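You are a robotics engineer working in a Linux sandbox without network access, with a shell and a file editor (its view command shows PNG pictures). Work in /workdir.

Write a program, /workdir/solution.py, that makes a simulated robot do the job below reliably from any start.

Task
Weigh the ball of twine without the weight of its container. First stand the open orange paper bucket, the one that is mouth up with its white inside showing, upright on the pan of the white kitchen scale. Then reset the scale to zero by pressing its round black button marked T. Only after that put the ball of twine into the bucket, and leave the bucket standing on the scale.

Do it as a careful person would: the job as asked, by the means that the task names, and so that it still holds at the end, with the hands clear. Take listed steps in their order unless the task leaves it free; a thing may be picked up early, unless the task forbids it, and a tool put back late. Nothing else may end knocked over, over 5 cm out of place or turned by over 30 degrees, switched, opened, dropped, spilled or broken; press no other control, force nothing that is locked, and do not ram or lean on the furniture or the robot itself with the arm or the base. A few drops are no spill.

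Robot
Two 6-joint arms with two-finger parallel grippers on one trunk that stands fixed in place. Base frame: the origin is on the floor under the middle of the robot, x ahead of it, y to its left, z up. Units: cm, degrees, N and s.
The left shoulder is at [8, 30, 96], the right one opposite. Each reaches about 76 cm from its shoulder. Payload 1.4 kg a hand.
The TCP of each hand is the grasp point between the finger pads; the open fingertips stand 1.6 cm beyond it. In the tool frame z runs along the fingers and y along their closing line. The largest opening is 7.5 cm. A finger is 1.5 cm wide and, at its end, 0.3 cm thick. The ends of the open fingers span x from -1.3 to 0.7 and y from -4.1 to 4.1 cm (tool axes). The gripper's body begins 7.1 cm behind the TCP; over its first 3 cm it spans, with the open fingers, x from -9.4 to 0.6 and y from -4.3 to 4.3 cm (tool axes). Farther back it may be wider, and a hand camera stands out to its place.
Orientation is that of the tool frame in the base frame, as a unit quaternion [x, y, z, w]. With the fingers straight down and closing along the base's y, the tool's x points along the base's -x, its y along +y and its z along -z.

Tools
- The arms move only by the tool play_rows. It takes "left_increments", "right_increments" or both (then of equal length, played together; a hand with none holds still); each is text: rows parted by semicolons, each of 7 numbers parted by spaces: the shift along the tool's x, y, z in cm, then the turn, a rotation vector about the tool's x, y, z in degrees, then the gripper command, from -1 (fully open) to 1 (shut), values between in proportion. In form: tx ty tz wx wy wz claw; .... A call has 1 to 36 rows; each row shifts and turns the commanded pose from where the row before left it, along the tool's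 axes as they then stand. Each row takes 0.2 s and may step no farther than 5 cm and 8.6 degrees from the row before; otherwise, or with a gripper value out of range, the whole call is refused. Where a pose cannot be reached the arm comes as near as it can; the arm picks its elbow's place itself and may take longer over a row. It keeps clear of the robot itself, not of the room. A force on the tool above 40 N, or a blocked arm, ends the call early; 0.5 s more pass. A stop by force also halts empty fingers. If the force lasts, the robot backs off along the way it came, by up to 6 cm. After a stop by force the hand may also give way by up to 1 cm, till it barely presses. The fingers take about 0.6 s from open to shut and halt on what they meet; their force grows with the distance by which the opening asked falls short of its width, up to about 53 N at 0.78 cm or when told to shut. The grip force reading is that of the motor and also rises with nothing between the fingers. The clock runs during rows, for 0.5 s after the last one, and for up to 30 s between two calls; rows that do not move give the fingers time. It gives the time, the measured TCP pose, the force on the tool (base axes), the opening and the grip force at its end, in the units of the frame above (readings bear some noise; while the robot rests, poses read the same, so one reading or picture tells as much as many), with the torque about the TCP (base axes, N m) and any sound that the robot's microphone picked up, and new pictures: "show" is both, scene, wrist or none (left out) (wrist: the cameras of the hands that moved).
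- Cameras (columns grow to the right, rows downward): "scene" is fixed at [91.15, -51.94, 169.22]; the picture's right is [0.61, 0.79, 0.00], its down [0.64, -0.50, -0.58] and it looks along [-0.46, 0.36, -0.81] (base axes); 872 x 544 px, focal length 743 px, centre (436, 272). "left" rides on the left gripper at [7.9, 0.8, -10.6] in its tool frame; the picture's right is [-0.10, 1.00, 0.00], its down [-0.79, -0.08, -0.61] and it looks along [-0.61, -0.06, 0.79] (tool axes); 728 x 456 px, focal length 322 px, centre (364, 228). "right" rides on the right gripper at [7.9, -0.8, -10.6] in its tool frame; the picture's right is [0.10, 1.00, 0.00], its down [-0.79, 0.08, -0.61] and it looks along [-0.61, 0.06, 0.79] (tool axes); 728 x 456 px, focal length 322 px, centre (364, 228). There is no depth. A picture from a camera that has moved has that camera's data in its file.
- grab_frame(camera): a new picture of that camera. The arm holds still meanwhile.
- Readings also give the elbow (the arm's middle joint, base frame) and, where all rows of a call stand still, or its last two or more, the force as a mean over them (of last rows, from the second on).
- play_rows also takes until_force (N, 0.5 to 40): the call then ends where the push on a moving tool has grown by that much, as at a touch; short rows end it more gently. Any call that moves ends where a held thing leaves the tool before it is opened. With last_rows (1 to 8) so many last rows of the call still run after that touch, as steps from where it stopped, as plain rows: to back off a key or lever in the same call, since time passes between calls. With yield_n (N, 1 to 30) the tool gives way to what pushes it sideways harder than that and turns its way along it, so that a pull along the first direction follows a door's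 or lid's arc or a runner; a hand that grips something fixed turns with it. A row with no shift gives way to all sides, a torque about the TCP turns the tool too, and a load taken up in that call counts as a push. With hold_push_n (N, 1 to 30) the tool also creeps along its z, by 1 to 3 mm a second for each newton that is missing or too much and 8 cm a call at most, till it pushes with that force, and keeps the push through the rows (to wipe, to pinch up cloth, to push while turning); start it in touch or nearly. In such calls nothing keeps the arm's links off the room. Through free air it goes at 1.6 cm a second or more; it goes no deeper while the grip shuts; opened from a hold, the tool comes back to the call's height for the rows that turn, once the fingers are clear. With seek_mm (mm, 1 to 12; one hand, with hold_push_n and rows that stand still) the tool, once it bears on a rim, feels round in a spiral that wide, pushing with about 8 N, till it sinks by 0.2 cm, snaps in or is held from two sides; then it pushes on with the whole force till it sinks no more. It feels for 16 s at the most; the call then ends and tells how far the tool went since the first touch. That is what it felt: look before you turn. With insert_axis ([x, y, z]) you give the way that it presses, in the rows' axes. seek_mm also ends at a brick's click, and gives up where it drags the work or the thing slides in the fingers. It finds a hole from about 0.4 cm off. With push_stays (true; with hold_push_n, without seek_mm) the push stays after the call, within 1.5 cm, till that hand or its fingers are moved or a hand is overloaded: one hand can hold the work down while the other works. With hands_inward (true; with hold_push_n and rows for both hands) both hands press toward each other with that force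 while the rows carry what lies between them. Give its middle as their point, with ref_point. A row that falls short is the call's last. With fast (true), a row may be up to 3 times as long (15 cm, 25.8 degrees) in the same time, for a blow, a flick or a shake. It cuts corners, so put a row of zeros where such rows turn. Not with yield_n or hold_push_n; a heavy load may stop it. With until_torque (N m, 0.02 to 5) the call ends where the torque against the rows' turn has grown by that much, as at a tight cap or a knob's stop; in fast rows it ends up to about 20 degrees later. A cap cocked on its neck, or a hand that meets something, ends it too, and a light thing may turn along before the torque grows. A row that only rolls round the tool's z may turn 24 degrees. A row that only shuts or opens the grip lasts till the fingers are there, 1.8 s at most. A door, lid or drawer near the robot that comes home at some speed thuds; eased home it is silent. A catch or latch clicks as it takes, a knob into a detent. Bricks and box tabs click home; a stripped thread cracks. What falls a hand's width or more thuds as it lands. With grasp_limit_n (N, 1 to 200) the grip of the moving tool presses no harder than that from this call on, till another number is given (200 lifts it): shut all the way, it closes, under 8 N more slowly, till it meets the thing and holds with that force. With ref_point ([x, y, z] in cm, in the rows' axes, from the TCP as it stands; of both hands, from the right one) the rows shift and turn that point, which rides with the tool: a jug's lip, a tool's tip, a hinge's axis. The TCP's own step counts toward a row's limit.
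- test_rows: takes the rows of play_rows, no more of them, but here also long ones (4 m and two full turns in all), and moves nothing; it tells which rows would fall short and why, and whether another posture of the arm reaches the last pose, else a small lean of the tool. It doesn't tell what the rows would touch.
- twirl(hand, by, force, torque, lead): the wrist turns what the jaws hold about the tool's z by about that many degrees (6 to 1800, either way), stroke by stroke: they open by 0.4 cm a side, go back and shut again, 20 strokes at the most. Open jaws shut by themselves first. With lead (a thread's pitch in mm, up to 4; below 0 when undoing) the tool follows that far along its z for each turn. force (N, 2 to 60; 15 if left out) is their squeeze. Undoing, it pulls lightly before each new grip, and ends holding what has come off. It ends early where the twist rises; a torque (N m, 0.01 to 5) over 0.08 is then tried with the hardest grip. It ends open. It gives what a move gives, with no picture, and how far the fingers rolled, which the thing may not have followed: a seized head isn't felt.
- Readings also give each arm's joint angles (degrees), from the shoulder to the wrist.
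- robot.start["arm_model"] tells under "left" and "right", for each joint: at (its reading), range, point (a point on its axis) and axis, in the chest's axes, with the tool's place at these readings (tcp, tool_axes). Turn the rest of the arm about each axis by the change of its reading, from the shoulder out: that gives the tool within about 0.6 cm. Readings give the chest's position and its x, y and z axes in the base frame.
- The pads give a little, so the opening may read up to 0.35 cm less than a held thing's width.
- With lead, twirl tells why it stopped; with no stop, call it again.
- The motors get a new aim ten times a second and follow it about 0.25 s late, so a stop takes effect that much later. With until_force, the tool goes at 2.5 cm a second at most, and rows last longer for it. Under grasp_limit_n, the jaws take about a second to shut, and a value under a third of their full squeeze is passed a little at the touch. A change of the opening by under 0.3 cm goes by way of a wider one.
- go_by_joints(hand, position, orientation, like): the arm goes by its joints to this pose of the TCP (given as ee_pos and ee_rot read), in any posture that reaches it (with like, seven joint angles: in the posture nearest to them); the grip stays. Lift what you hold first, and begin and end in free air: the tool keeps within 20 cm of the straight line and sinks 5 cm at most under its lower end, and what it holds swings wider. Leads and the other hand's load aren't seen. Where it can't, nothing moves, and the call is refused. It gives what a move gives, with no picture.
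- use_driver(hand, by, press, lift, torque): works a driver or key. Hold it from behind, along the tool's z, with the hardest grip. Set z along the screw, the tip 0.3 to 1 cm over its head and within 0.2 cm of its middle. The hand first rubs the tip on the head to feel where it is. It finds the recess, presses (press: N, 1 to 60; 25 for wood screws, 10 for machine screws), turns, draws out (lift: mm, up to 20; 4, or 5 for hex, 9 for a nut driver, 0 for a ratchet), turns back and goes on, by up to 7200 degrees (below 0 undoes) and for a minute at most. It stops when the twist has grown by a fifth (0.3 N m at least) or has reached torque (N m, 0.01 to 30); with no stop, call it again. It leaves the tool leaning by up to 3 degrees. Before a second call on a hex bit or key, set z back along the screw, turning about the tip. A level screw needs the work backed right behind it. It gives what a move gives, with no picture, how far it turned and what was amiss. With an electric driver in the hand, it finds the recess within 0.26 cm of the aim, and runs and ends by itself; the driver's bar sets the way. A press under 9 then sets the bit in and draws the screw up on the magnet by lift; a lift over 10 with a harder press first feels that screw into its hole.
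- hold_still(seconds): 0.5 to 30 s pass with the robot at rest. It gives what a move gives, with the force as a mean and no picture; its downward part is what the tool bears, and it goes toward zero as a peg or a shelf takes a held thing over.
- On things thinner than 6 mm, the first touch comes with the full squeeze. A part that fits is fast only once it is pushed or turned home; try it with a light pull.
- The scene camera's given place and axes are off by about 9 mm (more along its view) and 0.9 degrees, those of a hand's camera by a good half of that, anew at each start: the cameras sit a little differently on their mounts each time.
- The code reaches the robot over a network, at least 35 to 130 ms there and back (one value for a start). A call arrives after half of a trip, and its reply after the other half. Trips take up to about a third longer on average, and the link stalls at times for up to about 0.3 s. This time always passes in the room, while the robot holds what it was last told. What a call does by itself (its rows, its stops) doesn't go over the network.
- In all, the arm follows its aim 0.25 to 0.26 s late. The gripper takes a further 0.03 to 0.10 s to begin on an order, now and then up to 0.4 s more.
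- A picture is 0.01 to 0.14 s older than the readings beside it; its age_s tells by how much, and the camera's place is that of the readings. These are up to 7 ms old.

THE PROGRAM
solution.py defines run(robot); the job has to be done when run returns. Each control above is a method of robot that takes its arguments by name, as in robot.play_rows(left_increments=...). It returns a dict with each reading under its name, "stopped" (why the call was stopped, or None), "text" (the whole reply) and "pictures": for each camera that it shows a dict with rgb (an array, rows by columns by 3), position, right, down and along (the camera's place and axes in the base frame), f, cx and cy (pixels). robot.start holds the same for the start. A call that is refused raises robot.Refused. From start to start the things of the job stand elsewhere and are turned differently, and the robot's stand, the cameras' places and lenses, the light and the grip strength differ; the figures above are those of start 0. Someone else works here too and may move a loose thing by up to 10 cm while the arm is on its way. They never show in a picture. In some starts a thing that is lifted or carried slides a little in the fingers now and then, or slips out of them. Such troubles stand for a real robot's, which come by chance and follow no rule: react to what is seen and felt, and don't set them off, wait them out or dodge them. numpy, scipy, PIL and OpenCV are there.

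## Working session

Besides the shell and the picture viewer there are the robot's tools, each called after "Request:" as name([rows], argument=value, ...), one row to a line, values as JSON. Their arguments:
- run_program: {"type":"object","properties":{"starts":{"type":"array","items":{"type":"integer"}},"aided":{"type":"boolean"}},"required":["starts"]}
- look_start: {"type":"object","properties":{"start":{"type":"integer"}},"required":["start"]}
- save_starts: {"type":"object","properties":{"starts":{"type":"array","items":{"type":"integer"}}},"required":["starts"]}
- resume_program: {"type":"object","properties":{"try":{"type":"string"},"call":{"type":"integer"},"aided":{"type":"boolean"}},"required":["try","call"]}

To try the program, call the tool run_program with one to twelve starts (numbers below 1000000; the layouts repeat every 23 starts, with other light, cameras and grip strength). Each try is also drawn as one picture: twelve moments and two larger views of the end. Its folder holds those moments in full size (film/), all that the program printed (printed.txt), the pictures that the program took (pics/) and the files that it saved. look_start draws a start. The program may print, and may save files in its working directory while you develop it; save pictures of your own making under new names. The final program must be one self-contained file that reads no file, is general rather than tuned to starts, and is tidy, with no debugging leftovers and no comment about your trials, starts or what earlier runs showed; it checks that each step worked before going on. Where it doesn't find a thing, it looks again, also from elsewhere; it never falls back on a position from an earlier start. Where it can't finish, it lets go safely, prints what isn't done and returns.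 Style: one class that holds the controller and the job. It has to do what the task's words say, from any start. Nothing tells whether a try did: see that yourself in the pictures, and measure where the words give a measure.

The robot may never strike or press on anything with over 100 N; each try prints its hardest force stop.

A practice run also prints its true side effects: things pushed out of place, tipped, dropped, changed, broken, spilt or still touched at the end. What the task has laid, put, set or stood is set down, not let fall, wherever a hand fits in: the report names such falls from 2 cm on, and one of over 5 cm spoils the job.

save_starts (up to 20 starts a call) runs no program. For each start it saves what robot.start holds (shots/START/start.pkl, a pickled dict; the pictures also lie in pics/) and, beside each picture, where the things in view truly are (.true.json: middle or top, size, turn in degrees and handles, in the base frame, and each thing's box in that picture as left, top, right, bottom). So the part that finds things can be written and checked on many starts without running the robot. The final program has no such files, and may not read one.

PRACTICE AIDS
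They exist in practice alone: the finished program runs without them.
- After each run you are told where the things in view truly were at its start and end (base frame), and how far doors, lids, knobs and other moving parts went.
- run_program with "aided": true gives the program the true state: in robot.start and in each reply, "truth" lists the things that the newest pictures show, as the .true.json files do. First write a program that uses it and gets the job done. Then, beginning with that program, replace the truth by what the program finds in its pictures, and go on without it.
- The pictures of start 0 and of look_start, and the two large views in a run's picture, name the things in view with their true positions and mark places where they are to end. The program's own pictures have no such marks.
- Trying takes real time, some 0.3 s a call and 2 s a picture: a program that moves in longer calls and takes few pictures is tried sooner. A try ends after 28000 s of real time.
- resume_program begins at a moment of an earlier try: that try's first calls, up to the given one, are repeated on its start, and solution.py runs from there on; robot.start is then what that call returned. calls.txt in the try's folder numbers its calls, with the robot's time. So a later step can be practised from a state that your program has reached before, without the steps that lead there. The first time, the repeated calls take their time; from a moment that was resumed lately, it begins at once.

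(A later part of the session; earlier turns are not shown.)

```bash
cd /workdir; ls runs/009_start7 runs/009_start7/film; cat runs/009_start7/printed.txt | cut -c1-230 | sed -n 1,90p
```

```text
runs/009_start7:
calls.txt
film
film.png
pics
printed.txt
solution.py
v01.jpg
v02.jpg
v03.jpg
v04.jpg
v05.jpg
v06.jpg
v07.jpg
v08.jpg
v09.jpg
v10.jpg
v11.jpg
v12.jpg
v13.jpg
v14.jpg
v15.jpg
v16.jpg
v17.jpg
v18.jpg
v19.jpg
v20.jpg
v21.jpg
v22.jpg
v23.jpg
v24.jpg
v25.jpg
v26.jpg
v27.jpg
v28.jpg

runs/009_start7/film:
00_0s.png
01_16s.png
02_30s.png
03_42s.png
04_54s.png
05_66s.png
06_72s.png
07_84s.png
08_95s.png
09_110s.png
10_126s.png
11_134s.png
   1.3 l rise [39.7 29.9 97. ] tilt 0 err [-0.1 -0.1 -0.5] r0.9 F[-4. -0. -2.] gap 7.49 
   2.5 r rise [ 39.9 -30.   97. ] tilt 1 err [-0.1 -0.  -0.5] r0.9 F[-3.  0. -3.] gap 7.49 
       bucket [ 68.4 -17.8  76.3] q0.76 [0.89 0.86 0.68 1.   0.77] lean 0.6 slant [-0. -0.] true-err [ 1.  -0.6  1.3] tilt 0 
       scale [60.9  9.9 75.4] q0.89 [0.96 1.   1.  ] lean 0.4 slant [ 0. -0.] true-err [0.9 0.4 0.4] tilt 0 
       ball [61.  36.2 74. ] q0.86 [0.89 1.  ] lean 0.1 slant [-0. -0.] true-err [ 0.6  2.7 -1. ] tilt 0 
== advance {'placed': False, 'presses': 0, 'tared': False} cpu 7
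  10.2 l reach<park [32.4 35.6 98. ] tilt 10 err [ 0.1 -0.1 -0.1] r0.4 F[4. 1. 3.] gap 7.49 
  12.9 r reach<watch<locate [47.  -1.  99.4] tilt 25 err [ 0.  -0.1  0.3] r0.7 F[-10.  -8.  -6.] gap 7.49 
   look v01 right [ 0.02  0.13 -0.15] 0.86
       scale [60.3  9.9 75.8] q0.93 [1. 1. 1.] lean 0.5 slant [ 3.3 -1.1] true-err [0.3 0.4 0.8] tilt 0 
       shows_load False
       bucket [56.3  8.6 77. ] q0.13 [0.   0.45 0.   0.   0.12] lean 0.1 slant [0. 0.] true-err [-11.   25.8   2. ] tilt 0 REJECTED
  15.9 r reach<watch<locate [ 55.6 -20.7  99.8] tilt 30 err [-0.   0.1  0.3] r0.3 F[ 0. -0.  0.] gap 7.49 
   look v02 right [ 0.03  0.13 -0.15] 0.91
       bucket [ 67.5 -17.6  75.9] q0.80 [0.83 1.   0.79 1.   0.76] lean 0.6 slant [ 2.6 -1.6] true-err [ 0.2 -0.4  0.9] tilt 0 
  18.4 l reach<watch<locate [37.8 19.1 98.7] tilt 35 err [0.  0.  0.1] r0.3 F[2. 1. 3.] gap 7.49 
   look v03 left [0.11 0.46 0.48] 0.85
       scale [60.1  9.6 74.8] q0.92 [1.   1.   0.99] lean 0.5 slant [-0.4  1.6] true-err [ 0.1  0.1 -0.2] tilt 0 
  20.5 r reach<take_bucket<place_bucket [ 64.2 -26.6  95.4] tilt 56 err [0.1 0.  0.5] r1.0 F[-4.  1.  0.] gap 4.9 
   look v04 right
       bucket [ 63.8 -19.4  75.8] q0.28 [0.   0.47 0.   0.   0.  ] lean 0.6 slant [-2.2  2.4] true-err [-8.4 -6.7  0.8] tilt 0 REJECTED
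== advance {'placed': False, 'presses': 0, 'tared': False} cpu 9
  22.8 l reach<park [32.4 35.6 98. ] tilt 10 err [-0.2 -0.2  0. ] r0.4 F[-5. -2. -2.] gap 7.49 
  23.7 r rise<watch<locate [ 64.2 -26.6  97. ] tilt 56 err [-0.1  0.  -0.5] r0.8 F[-7. -0. -4.] gap 4.9 
  26.6 r reach<watch<locate [46.3 -1.3 98.8] tilt 25 err [-0.1 -0.1  0.3] r0.6 F[-10.  -8.  -4.] gap 7.47 
   look v05 right [ 0.03  0.13 -0.15] 0.91
       scale [60.3  9.9 75.8] q0.93 [1. 1. 1.] lean 0.5 slant [ 3.3 -1.1] true-err [0.3 0.4 0.8] tilt 0 
       shows_load False
       bucket [57.1  7.2 77.3] q0.15 [0.   0.51 0.   0.   0.26] lean 0.0 slant [-0.  0.] true-err [-15.   19.8   2.3] tilt 0 REJECTED
  29.7 r reach<watch<locate [ 54.7 -20.5  99.3] tilt 30 err [-0.2  0.   0.1] r0.3 F[-12.  -2.  -5.] gap 7.47 
   look v06 right [ 0.03  0.13 -0.15] 0.91
       bucket [ 67.9 -16.8  76.6] q0.11 [0.06 0.18 0.29 0.   0.  ] lean 0.6 slant [ 0.9 -0. ] true-err [-4.2 -4.1  1.6] tilt 0 REJECTED
       bucket [ 72.2 -13.   75.8] q0.78 [0.93 0.82 0.71 1.   0.95] lean 0.1 slant [ 2.1 -2.1] true-err [ 0.  -0.5  0.8] tilt 0 
  31.4 r reach<watch<locate [ 58.3 -16.9  98.1] tilt 35 err [-0.2 -0.3  0.2] r0.3 F[-10.  -2.  -3.] gap 7.47 
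   look v07 right [ 0.03  0.13 -0.15] 0.91
       bucket [ 72.1 -12.5  76. ] q0.79 [0.93 0.88 0.71 1.   0.9 ] lean 0.2 slant [ 2.5 -1.9] true-err [-0.  0.  1.] tilt 0 
  33.7 l reach<watch<locate [37.8 19.1 98.7] tilt 35 err [-0.1 -0.1  0.1] r0.5 F[0. 1. 1.] gap 7.49 
   look v08 left [0.11 0.46 0.48] 0.85
       scale [60.2  9.6 74.8] q0.93 [1. 1. 1.] lean 0.5 slant [-0.4  1.6] true-err [ 0.2  0.1 -0.2] tilt 0 
  35.6 r reach<take_bucket<place_bucket [ 67.8 -21.2  95.5] tilt 55 err [-0.1  0.2  1. ] r1.0 F[-3.  0.  2.] gap 4.87 
   look v09 right
       bucket [ 72.2 -12.7  76.1] q0.82 [0.93 1.   0.72 0.   0.  ] lean 0.2 slant [ 2.4 -2.5] true-err [ 0.1 -0.2  1.1] tilt 0 
  37.8 r take_bucket<place_bucket [ 72.9 -21.   88.7] tilt 56 err [-0.1  0.2  0.7] r0.8 F[1. 0. 0.] gap 4.87 
  38.6 r nudge<take_bucket<place_bucket [ 73.  -21.2  88.4] tilt 56 err [-0.1  0.2  0.7] r0.6 F[-6. -0. -0.] gap 4.87 
  42.2 r nudge<grip<take_bucket [ 73.  -21.2  88.4] tilt 56 err [0.2 0.6 0.9] r2.0 F[3. 1. 2.] gap 0.42 
  43.9 r take_bucket<place_bucket [ 72.9 -21.   93. ] tilt 56 err [-0.1  0.1  0.1] r0.5 F[ 3.  1. -1.] gap 0.41 
  48.0 r reach<place_bucket [63.8  1.9 93.3] tilt 55 err [ 2.1 -4.9  1.4] r9.9 F[-9. -9. -1.] gap 0.47 
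   look v10 left [0.11 0.46 0.48] 0.85
       scale [58.9 13.7 74.7] q0.91 [1. 1. 1.] lean 0.5 slant [-0.4  1.3] true-err [ 0.2  0.1 -0.3] tilt 0 
       bucket [64.5  2.6 78.7] q0.81 [0.83 0.89 0.84 1.   1.  ] lean 13.0 slant [-0.  0.] true-err [ 0.1 -0.9 -0.5] tilt 12 
  50.9 r nudge<place_bucket [59.5 13.4 93.3] tilt 55 err [ 0.8 -1.1  2.4] r3.6 F[-4. -6.  2.] gap 0.39 ('STOP', None, ['row 9 (row 9: the arm is stretched; short by 1.3 cm and 0.0 degrees)'])
   look v11 left [0.11 0.46 0.48] 0.85
       scale [58.3 13.4 74.8] q0.77 [0.7 1.  1. ] lean 0.5 slant [0.9 0.3] true-err [-0.4 -0.2 -0.2] tilt 0 
       bucket [56.8 16.5 76.8] q0.78 [0.9  0.81 0.79 1.   0.94] lean 6.9 slant [0.  0.1] true-err [-0.4 -0.1 -0.5] tilt 7 
  52.7 r nudge<place_bucket [63.   9.5 97.6] tilt 59 err [-3.2  1.4 -6.2] r7.1 F[ 2.  2. -4.] gap 0.39 ('STOP', None, ['row 2 (row 2: the arm is stretched; short by 1.5 cm and 0.0 degrees)'])
   look v12 left [0.11 0.46 0.48] 0.85
       scale [58.5 13.6 74.8] q0.82 [0.8 1.  1. ] lean 0.5 slant [0.4 0.8] true-err [-0.2 -0.  -0.2] tilt 0 
       bucket [58.2 16.9 79.5] q0.80 [1.   0.83 0.71 1.   0.97] lean 6.8 slant [ 0. -0.] true-err [-0.3 -0.1 -0.6] tilt 7 
  54.3 r nudge<place_bucket [61.5  7.8 91.4] tilt 52 err [0.4 0.5 1.3] r3.0 F[8. 7. 2.] gap 0.39 
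   look v13 left [0.11 0.46 0.47] 0.9
       scale [58.6 13.6 74.7] q0.86 [0.9 1.  1. ] lean 0.5 slant [0.1 0.7] true-err [-0.1  0.  -0.3] tilt 0 
       bucket [58.5 14.4 78.1] q0.66 [1.   0.19 0.71 1.   0.97] lean 7.3 slant [0. 0.] true-err [-1.2  0.4  0.6] tilt 6 
  56.1 r nudge<place_bucket [62.8  7.3 91.8] tilt 52 err [0.5 0.4 3.9] r5.6 F[-7. -4.  0.] gap 0.39 ('STOP', None, ['row 2 (row 2: the arm is stretched; short by 0.4 cm and 0.0 degrees)'])
   look v14 left [0.11 0.46 0.47] 0.9
       scale [58.4 13.6 74.7] q0.91 [1. 1. 1.] lean 0.5 slant [0.4 0.3] true-err [-0.3 -0.  -0.3] tilt 0 
       bucket [59.3 12.6 77. ] q0.81 [1.   0.75 0.84 1.   0.99] lean 6.8 slant [0. 0.] true-err [-0.5 -0.  -0.6] tilt 7 
  57.5 r nudge<place_bucket [63.6  9.  97.2] tilt 57 err [-0.8 -1.6 -3.8] r3.4 F[-13.  -9.  -2.] gap 0.39 ('STOP', None, ['row 1 (row 1: the arm is stretched; short by 0.9 cm and 0.0 degrees)'])
  58.9 r nudge<place_bucket [62.8  7.4 90.5] tilt 54 err [ 0.1  0.2 -0.4] r0.3 F[12. 10.  1.] gap 0.39 
  60.0 r nudge<grip<let_go [62.8  7.4 90.5] tilt 54 err [0.4 0.4 0.3] r1.2 F[ 8.  4. -0.] gap 4.83 
  61.2 r nudge<let_go<place_bucket [62.8  7.4 97. ] tilt 54 err [ 0.3  0.2 -1.3] r3.0 F[-8. -6. -1.] gap 4.83 ('STOP', None, ['row 3 (row 3: the arm is stretched; short by 0.6 cm and 0.0 degrees)'])
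== advance {'placed': False, 'presses': 0, 'tared': False} cpu 13
  63.0 l reach<park [32.4 35.6 98. ] tilt 10 err [-0.1 -0.1  0. ] r0.5 F[-4. -2. -3.] gap 7.49 
  63.9 r rise<watch<locate [61.4  6.6 97. ] tilt 57 err [-0.1 -0.1 -2.5] r3.3 F[13. 10.  1.] gap 4.83 
  65.8 r reach<watch<locate [45.2  1.8 98.7] tilt 25 err [ 0.4 -0.  -1.1] r1.7 F[-3. -2. -2.] gap 7.49 
   look v15 right [ 0.03  0.13 -0.15] 0.91
       scale [58.8 14.1 75.7] q0.85 [0.88 1.   1.  ] lean 0.6 slant [ 3.2 -0.7] true-err [0.1 0.5 0.7] tilt 0 
       shows_load True
       bucket [61.2 14.7 77.6] q0.83 [1.   0.95 0.69 1.   0.99] lean 0.1 slant [ 0. -0.] true-err [-0.3  0.2  0.8] tilt 0 
  69.9 r reach<press_tare [48.   3.8 95.3] tilt 22 err [-0.  -0.1 -1.4] r2.1 F[-7. -4. -2.] gap 1.08 
  71.7 r reach<hover<press_tare [51.2  6.4 84.1] tilt 22 err [-0.3 -0.4 -0.5] r1.5 F[-8. -6. -1.] gap 0.02 
   look v16 right
       scale [59.2 14.5 76.1] q0.80 [0.92 0.86 1.  ] lean 0.7 slant [ 1.9 -1.7] true-err [0.5 0.9 1.1] tilt 0 
  73.0 r reach<hover<press_tare [51.5  6.9 81.5] tilt 22 err [-0.2 -0.5 -0.3] r1.2 F[-8. -7.  2.] gap 0.02 
  73.9 r nudge<reach<hover [51.7  7.3 81.8] tilt 22 err [ 0.1 -0.5 -0.3] r0.7 F[-7. -4.  1.] gap 0.02 
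  74.7 r nudge<reach<hover [51.5  7.4 81.8] tilt 22 err [ 0.2 -0.4 -0.2] r0.5 F[2. 1. 1.] gap 0.02 
   look v17 right
       scale [59.  14.7 76.2] q0.80 [1.   0.79 1.  ] lean 0.8 slant [ 3. -2.] true-err [0.3 1.1 1.2] tilt 0 
  75.8 r reach<hover<press_tare [51.3  7.  81.7] tilt 22 err [-0.3 -0.5 -1.6] r2.2 F[ 6.  4. -0.] gap 0.02 
  76.7 r nudge<reach<hover [51.5  7.5 82.9] tilt 22 err [-0.1 -0.5 -0.9] r1.3 F[-11.  -9.  -0.] gap 0.02 
  77.5 r nudge<reach<hover [51.4  7.5 82.6] tilt 22 err [ 0.  -0.4 -0.5] r1.0 F[ 1. -1.  0.] gap 0.02 
```

View /workdir/runs/009_start7/film.png

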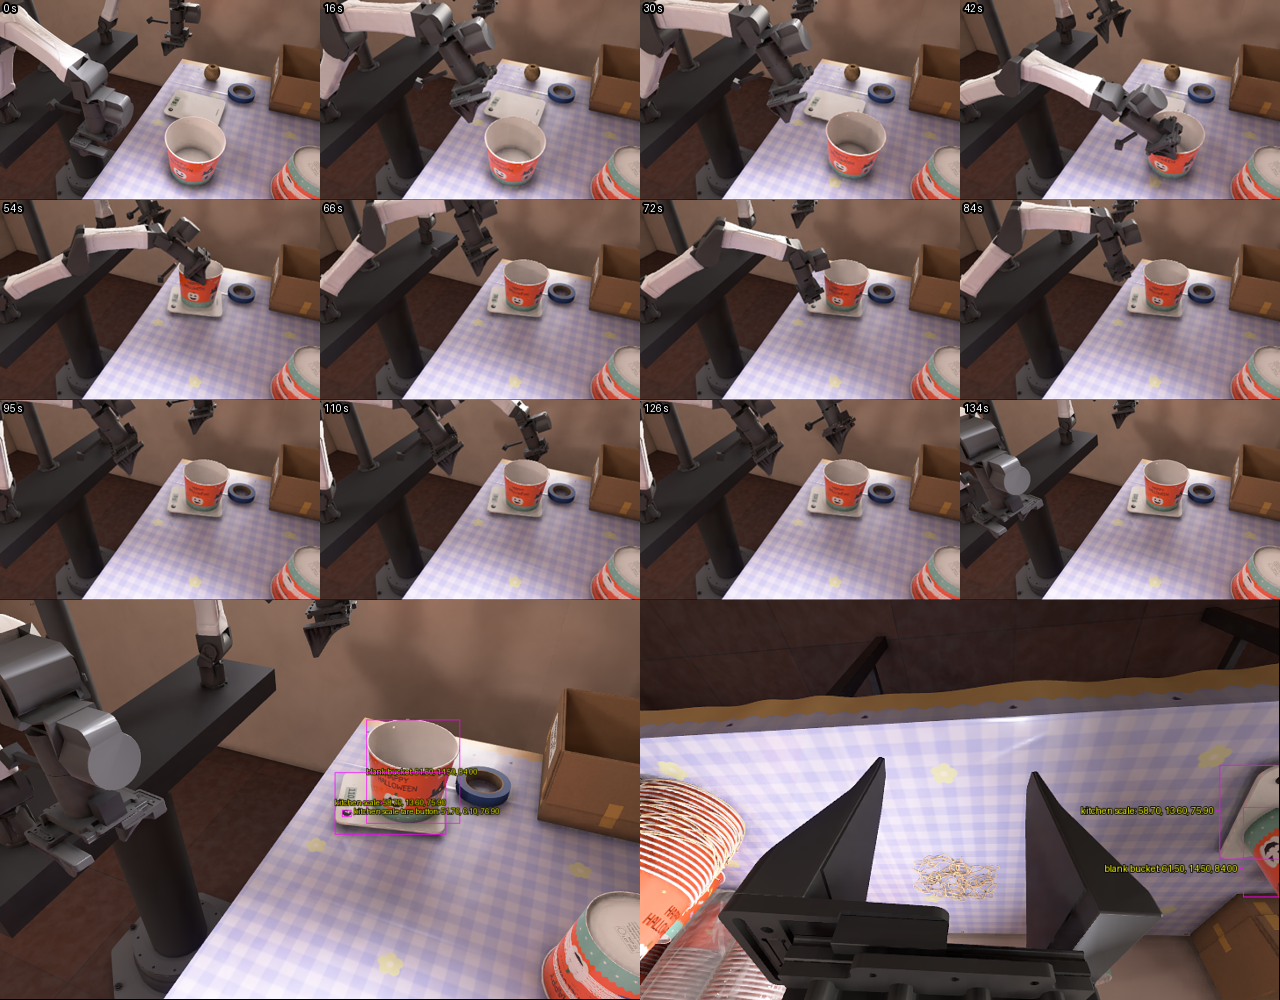

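View /workdir/runs/009_start7/v10.jpg

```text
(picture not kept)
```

```bash
cd /workdir; for s in 1 14 21; do echo S$s; grep -A3 "reach<place_bucket" runs/009_start$s/printed.txt | cut -c1-200 | head -4; done; echo; awk '/take_ball/{f=1} f' runs/009_start21/printed.txt | cut -c1-190 | head -48; echo; for s in 1 14 7; do awk '/lower_ball/{f=1} f' runs/009_start$s/printed.txt | cut -c1-190 | head -5; done
```

```text
S1
  31.7 r reach<place_bucket [51.3 -4.1 91.6] tilt 21 err [-0.1 -0.3  0.2] r0.5 F[-10.  -6.  -3.] gap 0.3 
   look v05 left [-0.16  0.21  0.5 ] 0.9
       scale [50.   4.7 75.1] q0.86 [0.94 1.   0.92] lean 0.2 slant [-1.4  0. ] true-err [-0.1 -0.3  0.1] tilt 0 
       bucket [51.   4.1 80.2] q0.76 [0.95 0.62 0.86 1.   1.  ] lean 2.7 slant [-0. -0.] true-err [ 0.  -0.3  0. ] tilt 2 
S14
  30.8 r reach<place_bucket [49.5 -4.5 91.7] tilt 21 err [-0.  -0.3  0.3] r0.2 F[-7. -4. -1.] gap 0.27 
   look v05 left [ 0.23  0.13 -0.21] 0.88
       scale [43.3  2.4 74.5] q0.90 [1.   1.   0.92] lean 0.3 slant [-1.4  1.9] true-err [ 0.2  0.6 -0.5] tilt 0 
       bucket [44.9  2.7 79.5] q0.86 [0.86 1.   1.   1.   1.  ] lean 0.6 slant [-0. -0.] true-err [ 0.   0.6 -0.5] tilt 1 
S21
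  36.3 r reach<place_bucket [ 56.3 -19.7  91.7] tilt 21 err [-0.2 -0.1  0.2] r0.5 F[-9. -2. -2.] gap 0.26 
   look v07 left [1.19 0.2  0.18] 0.89
       scale [ 55.1 -13.1  75.5] q0.80 [0.82 0.97 0.92] lean 0.3 slant [-1. -2.] true-err [-0.1 -0.9  0.5] tilt 0 
       bucket [ 56.  -12.1  80.8] q0.77 [0.9 1.  0.6 1.  1. ] lean 2.5 slant [-0. -0.] true-err [-0.2 -0.7  0.5] tilt 2 

  71.5 l nudge<grip<take_ball [41.9 24.1 99.1] tilt 10 err [-0.1 -0.2 -0.3] r0.7 F[ 2. -1. -0.] gap 0.01 
  73.6 l reach<hover<take_ball [51.1 21.8 88.4] tilt 30 err [0.2 0.1 0.6] r0.4 F[-0.  1.  3.] gap 0.01 
   look v16 left
       ball [51.6 21.3 75.3] q0.93 [1. 1.] lean 0.2 slant [-0.4 -4.3] true-err [-0.3 -0.2  0.3] tilt 0 
  74.8 l reach<hover<take_ball [50.8 21.4 85.8] tilt 30 err [0.2 0.1 0.6] r0.3 F[1. 0. 3.] gap 0.01 
  75.6 l nudge<reach<hover [50.6 21.4 85.3] tilt 30 err [0.2 0.  0.5] r0.4 F[0. 0. 2.] gap 0.01 
   look v17 left
       ball [51.9 21.2 75.1] q0.82 [0.83 1.  ] lean 0.3 slant [ 0.  -3.7] true-err [-0.  -0.4  0.1] tilt 0 
  77.8 l nudge<take_ball<put_ball [50.8 21.3 80.8] tilt 30 err [ 0.9 -0.1  1.9] r2.1 F[1. 1. 9.] gap 0.01 
  78.5 l nudge<take_ball<put_ball [50.8 21.3 81.4] tilt 30 err [ 0.9 -0.   1.4] r2.1 F[-1.  0.  5.] gap 0.01 
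  84.5 l nudge<grip<take_ball [50.8 21.3 81.4] tilt 30 err [ 0.9 -0.   1.5] r2.3 F[0. 0. 1.] gap 0.17 
  86.3 l take_ball<put_ball [51.7 21.2 87. ] tilt 30 err [-0.6  0.2 -1.2] r2.1 F[ 6. -1. -4.] gap 0.2 
   look v18 left
       ball [51.4 21.4 78.3] q0.88 [1. 0.] lean 0.8 slant [0.5 0.2] true-err [ 0.3 -0.3  0.4] tilt 4 
  90.6 l carry_ball<put_ball [ 53.6   3.7 101.8] tilt 36 err [-0.1  0.3 -0.7] r1.2 F[-10.   5.  -5.] gap 0.23 
   look v19 right [ 0.36 -0.17  0.05] 0.9
       bucket [ 56.  -10.8  76. ] q0.84 [1.   0.94 0.73 1.   1.  ] lean 0.7 slant [-2.6  1.4] true-err [-0.7  0.5 -0.8] tilt 0 
  93.0 l carry_ball<lower_ball<put_ball [ 56.2 -12.  101.2] tilt 58 err [-0.2  0.5 -0.7] r2.1 F[-5.  4. -2.] gap 0.22 
  95.6 l lower_ball<put_ball [ 56.7 -12.4  87.2] tilt 48 err [-0.2  0.4 -0. ] r1.1 F[ 1. -1.  1.] gap 0.26 
  97.1 l lower_ball<put_ball [ 57.  -12.8  84.4] tilt 48 err [ 0.3 -0.   1.8] r1.4 F[-4.  4.  3.] gap 0.24 
  97.9 l nudge<grip<lower_ball [ 57.  -12.8  84.4] tilt 48 err [ 0.4 -0.   1.8] r1.5 F[-8.  7.  2.] gap 0.01 
 100.5 l lower_ball<put_ball [ 56.2 -12.  101.2] tilt 58 err [-0.   0.3 -2.6] r3.4 F[ 4. -2. -2.] gap 0.01 
== advance {'placed': True, 'presses': 1, 'tared': True} cpu 14
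 104.7 l reach<park [32.4 35.6 98. ] tilt 10 err [ 0.2  0.  -0.1] r0.3 F[ 0. -1. -2.] gap 0.34 
 106.8 r reach<watch<locate [ 44.6 -17.3  98.9] tilt 15 err [-0.2 -0.   0.1] r0.4 F[-2. -2. -1.] gap 7.5 
   look v20 right [ 0.36 -0.17  0.05] 0.9
       scale [ 54.7 -12.2  74.6] q0.84 [0.85 1.   1.  ] lean 0.4 slant [-1.   1.1] true-err [-0.5 -0.  -0.4] tilt 0 
       shows_load False
       bucket [53.  -6.7 76.4] q0.78 [0.77 1.   0.73 1.   0.85] lean 1.8 slant [-0.  0.] true-err [-1.  -0.2 -0.4] tilt 0 
 109.0 r reach<watch<locate [ 44.1 -11.6 101.9] tilt 20 err [-0.1 -0.1  0.2] r0.6 F[-5. -2. -3.] gap 7.5 
   look v21 right [ 0.36 -0.17  0.05] 0.9
       bucket [53.1 -7.3 76.3] q0.80 [0.76 1.   0.86 1.   0.75] lean 3.0 slant [-0.4  0.2] true-err [-0.8 -0.7 -0.5] tilt 0 
 112.9 l reach<watch<locate [36.9  4.3 97.5] tilt 35 err [-0.3  0.4 -0.5] r1.4 F[-4.  4. -4.] gap 0.42 
   look v22 left
       scale [ 56.5 -14.4  74. ] q0.34 [0.18 0.44 0.62] lean 0.4 slant [1.5 1.8] true-err [ 1.3 -2.2 -1. ] tilt 0 REJECTED
       scale [83.4 19.4 75.1] q0.42 [0.5  0.57 0.25] lean 0.1 slant [-2.7 -2. ] true-err [28.2 31.6  0.1] tilt 0 REJECTED
 119.6 l reach<park<hunt [32.4 35.6 98. ] tilt 10 err [-0.1 -0.1 -0.1] r0.5 F[ 2.  0. -0.] gap 0.46 
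 122.3 r reach<park<hunt [ 32.4 -35.6  98. ] tilt 10 err [ 0.3  0.1 -0.1] r0.2 F[3. 0. 0.] gap 7.5 
   look v23 scene
       scale [ 52.5 -13.   75.6] q0.46 [0.59 0.29 0.  ] lean 0.0 slant [-0. -0.] true-err [-2.7 -0.8  0.6] tilt 0 REJECTED
 131.3 l reach<watch<hunt [ 38.5  30.8 101.6] tilt 10 err [-0.1  0.1  0. ] r0.6 F[-1. -0. -2.] gap 0.5 
   look v24 left
       scale [72.6 32.  75.5] q0.42 [0.51 0.47 0.  ] lean 0.1 slant [ 0.2 -1.6] true-err [17.4 44.2  0.5] tilt 0 REJECTED
 138.6 l reach<watch<hunt [ 37.1   9.2 101.6] tilt 10 err [ 0.   0.1 -0.1] r0.5 F[-1.  2. -3.] gap 0.5 
   look v25 left
       scale [ 55.4 -13.   75.3] q0.81 [0.78 1.   1.  ] lean 0.1 slant [-0.8 -0.9] true-err [ 0.2 -0.8  0.3] tilt 0 
 147.3 l reach<park<hunt [32.4 35.6 98. ] tilt 10 err [ 0.1  0.  -0.2] r0.7 F[-0. -2. -1.] gap 0.55 
 150.4 l reach<watch<locate [37.7  3.6 98.2] tilt 35 err [-0.3  0.5 -0.5] r1.7 F[-1. -1.  0.] gap 0.56 

  88.9 l carry_ball<lower_ball<put_ball [ 50.4   4.8 101.6] tilt 30 err [-0.1  0.1 -0.1] r0.8 F[-10.   5.  -7.] gap 0.09 
  91.5 l lower_ball<put_ball [50.9  4.5 87.3] tilt 22 err [-0.1  0.1  0.5] r0.2 F[ 3. -3.  2.] gap 0.13 
  93.1 l lower_ball<put_ball [51.   4.4 84.5] tilt 22 err [-0.1  0.   0.9] r0.3 F[-1.  0.  2.] gap 0.12 
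  93.8 l nudge<grip<lower_ball [51.   4.4 84.5] tilt 22 err [-0.  -0.   0.9] r0.3 F[-3.  2.  0.] gap 0.0 
  96.4 l lower_ball<put_ball [ 50.4   4.8 101.6] tilt 30 err [ 0.1  0.1 -0.5] r0.6 F[-2.  1. -2.] gap 0.0 
  89.4 l carry_ball<lower_ball<put_ball [ 44.3   3.5 101.4] tilt 22 err [-0.1  0.3 -0. ] r0.7 F[-8.  6. -6.] gap 0.19 
  92.0 l lower_ball<put_ball [44.3  3.5 87.1] tilt 22 err [-0.   0.2  0.2] r0.5 F[-0. -0.  2.] gap 0.23 
  93.6 l lower_ball<put_ball [44.3  3.3 84.3] tilt 22 err [0.1 0.2 0.9] r0.4 F[ 0. -0.  5.] gap 0.21 
  94.8 l nudge<grip<lower_ball [44.3  3.3 84.3] tilt 22 err [0.3 0.1 0.9] r0.6 F[ 0. -0.  3.] gap 0.0 
  97.4 l lower_ball<put_ball [ 44.3   3.5 101.4] tilt 22 err [ 0.  -0.   0.3] r0.7 F[-1.  2. -2.] gap 0.0 
 117.7 l carry_ball<lower_ball<put_ball [ 58.   13.  100.9] tilt 36 err [-0.3  0.3 -0.4] r0.9 F[-12.   4.  -7.] gap 0.07 
 120.3 l lower_ball<put_ball [58.8 12.8 86.7] tilt 24 err [-0.3  0.   0.1] r0.4 F[ 8. -2.  1.] gap 0.09 
 122.0 l lower_ball<put_ball [59.1 12.8 83.9] tilt 24 err [-0.3  0.   1.2] r0.2 F[ 4. -1.  6.] gap 0.11 
 123.0 l nudge<grip<lower_ball [59.1 12.8 83.9] tilt 24 err [-0.3  0.   1.2] r0.2 F[-6.  2.  0.] gap 0.0 
 125.7 l lower_ball<put_ball [ 58.   13.  100.9] tilt 36 err [ 0.   0.1 -0.9] r0.9 F[-6.  3. -5.] gap 0.0 
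```

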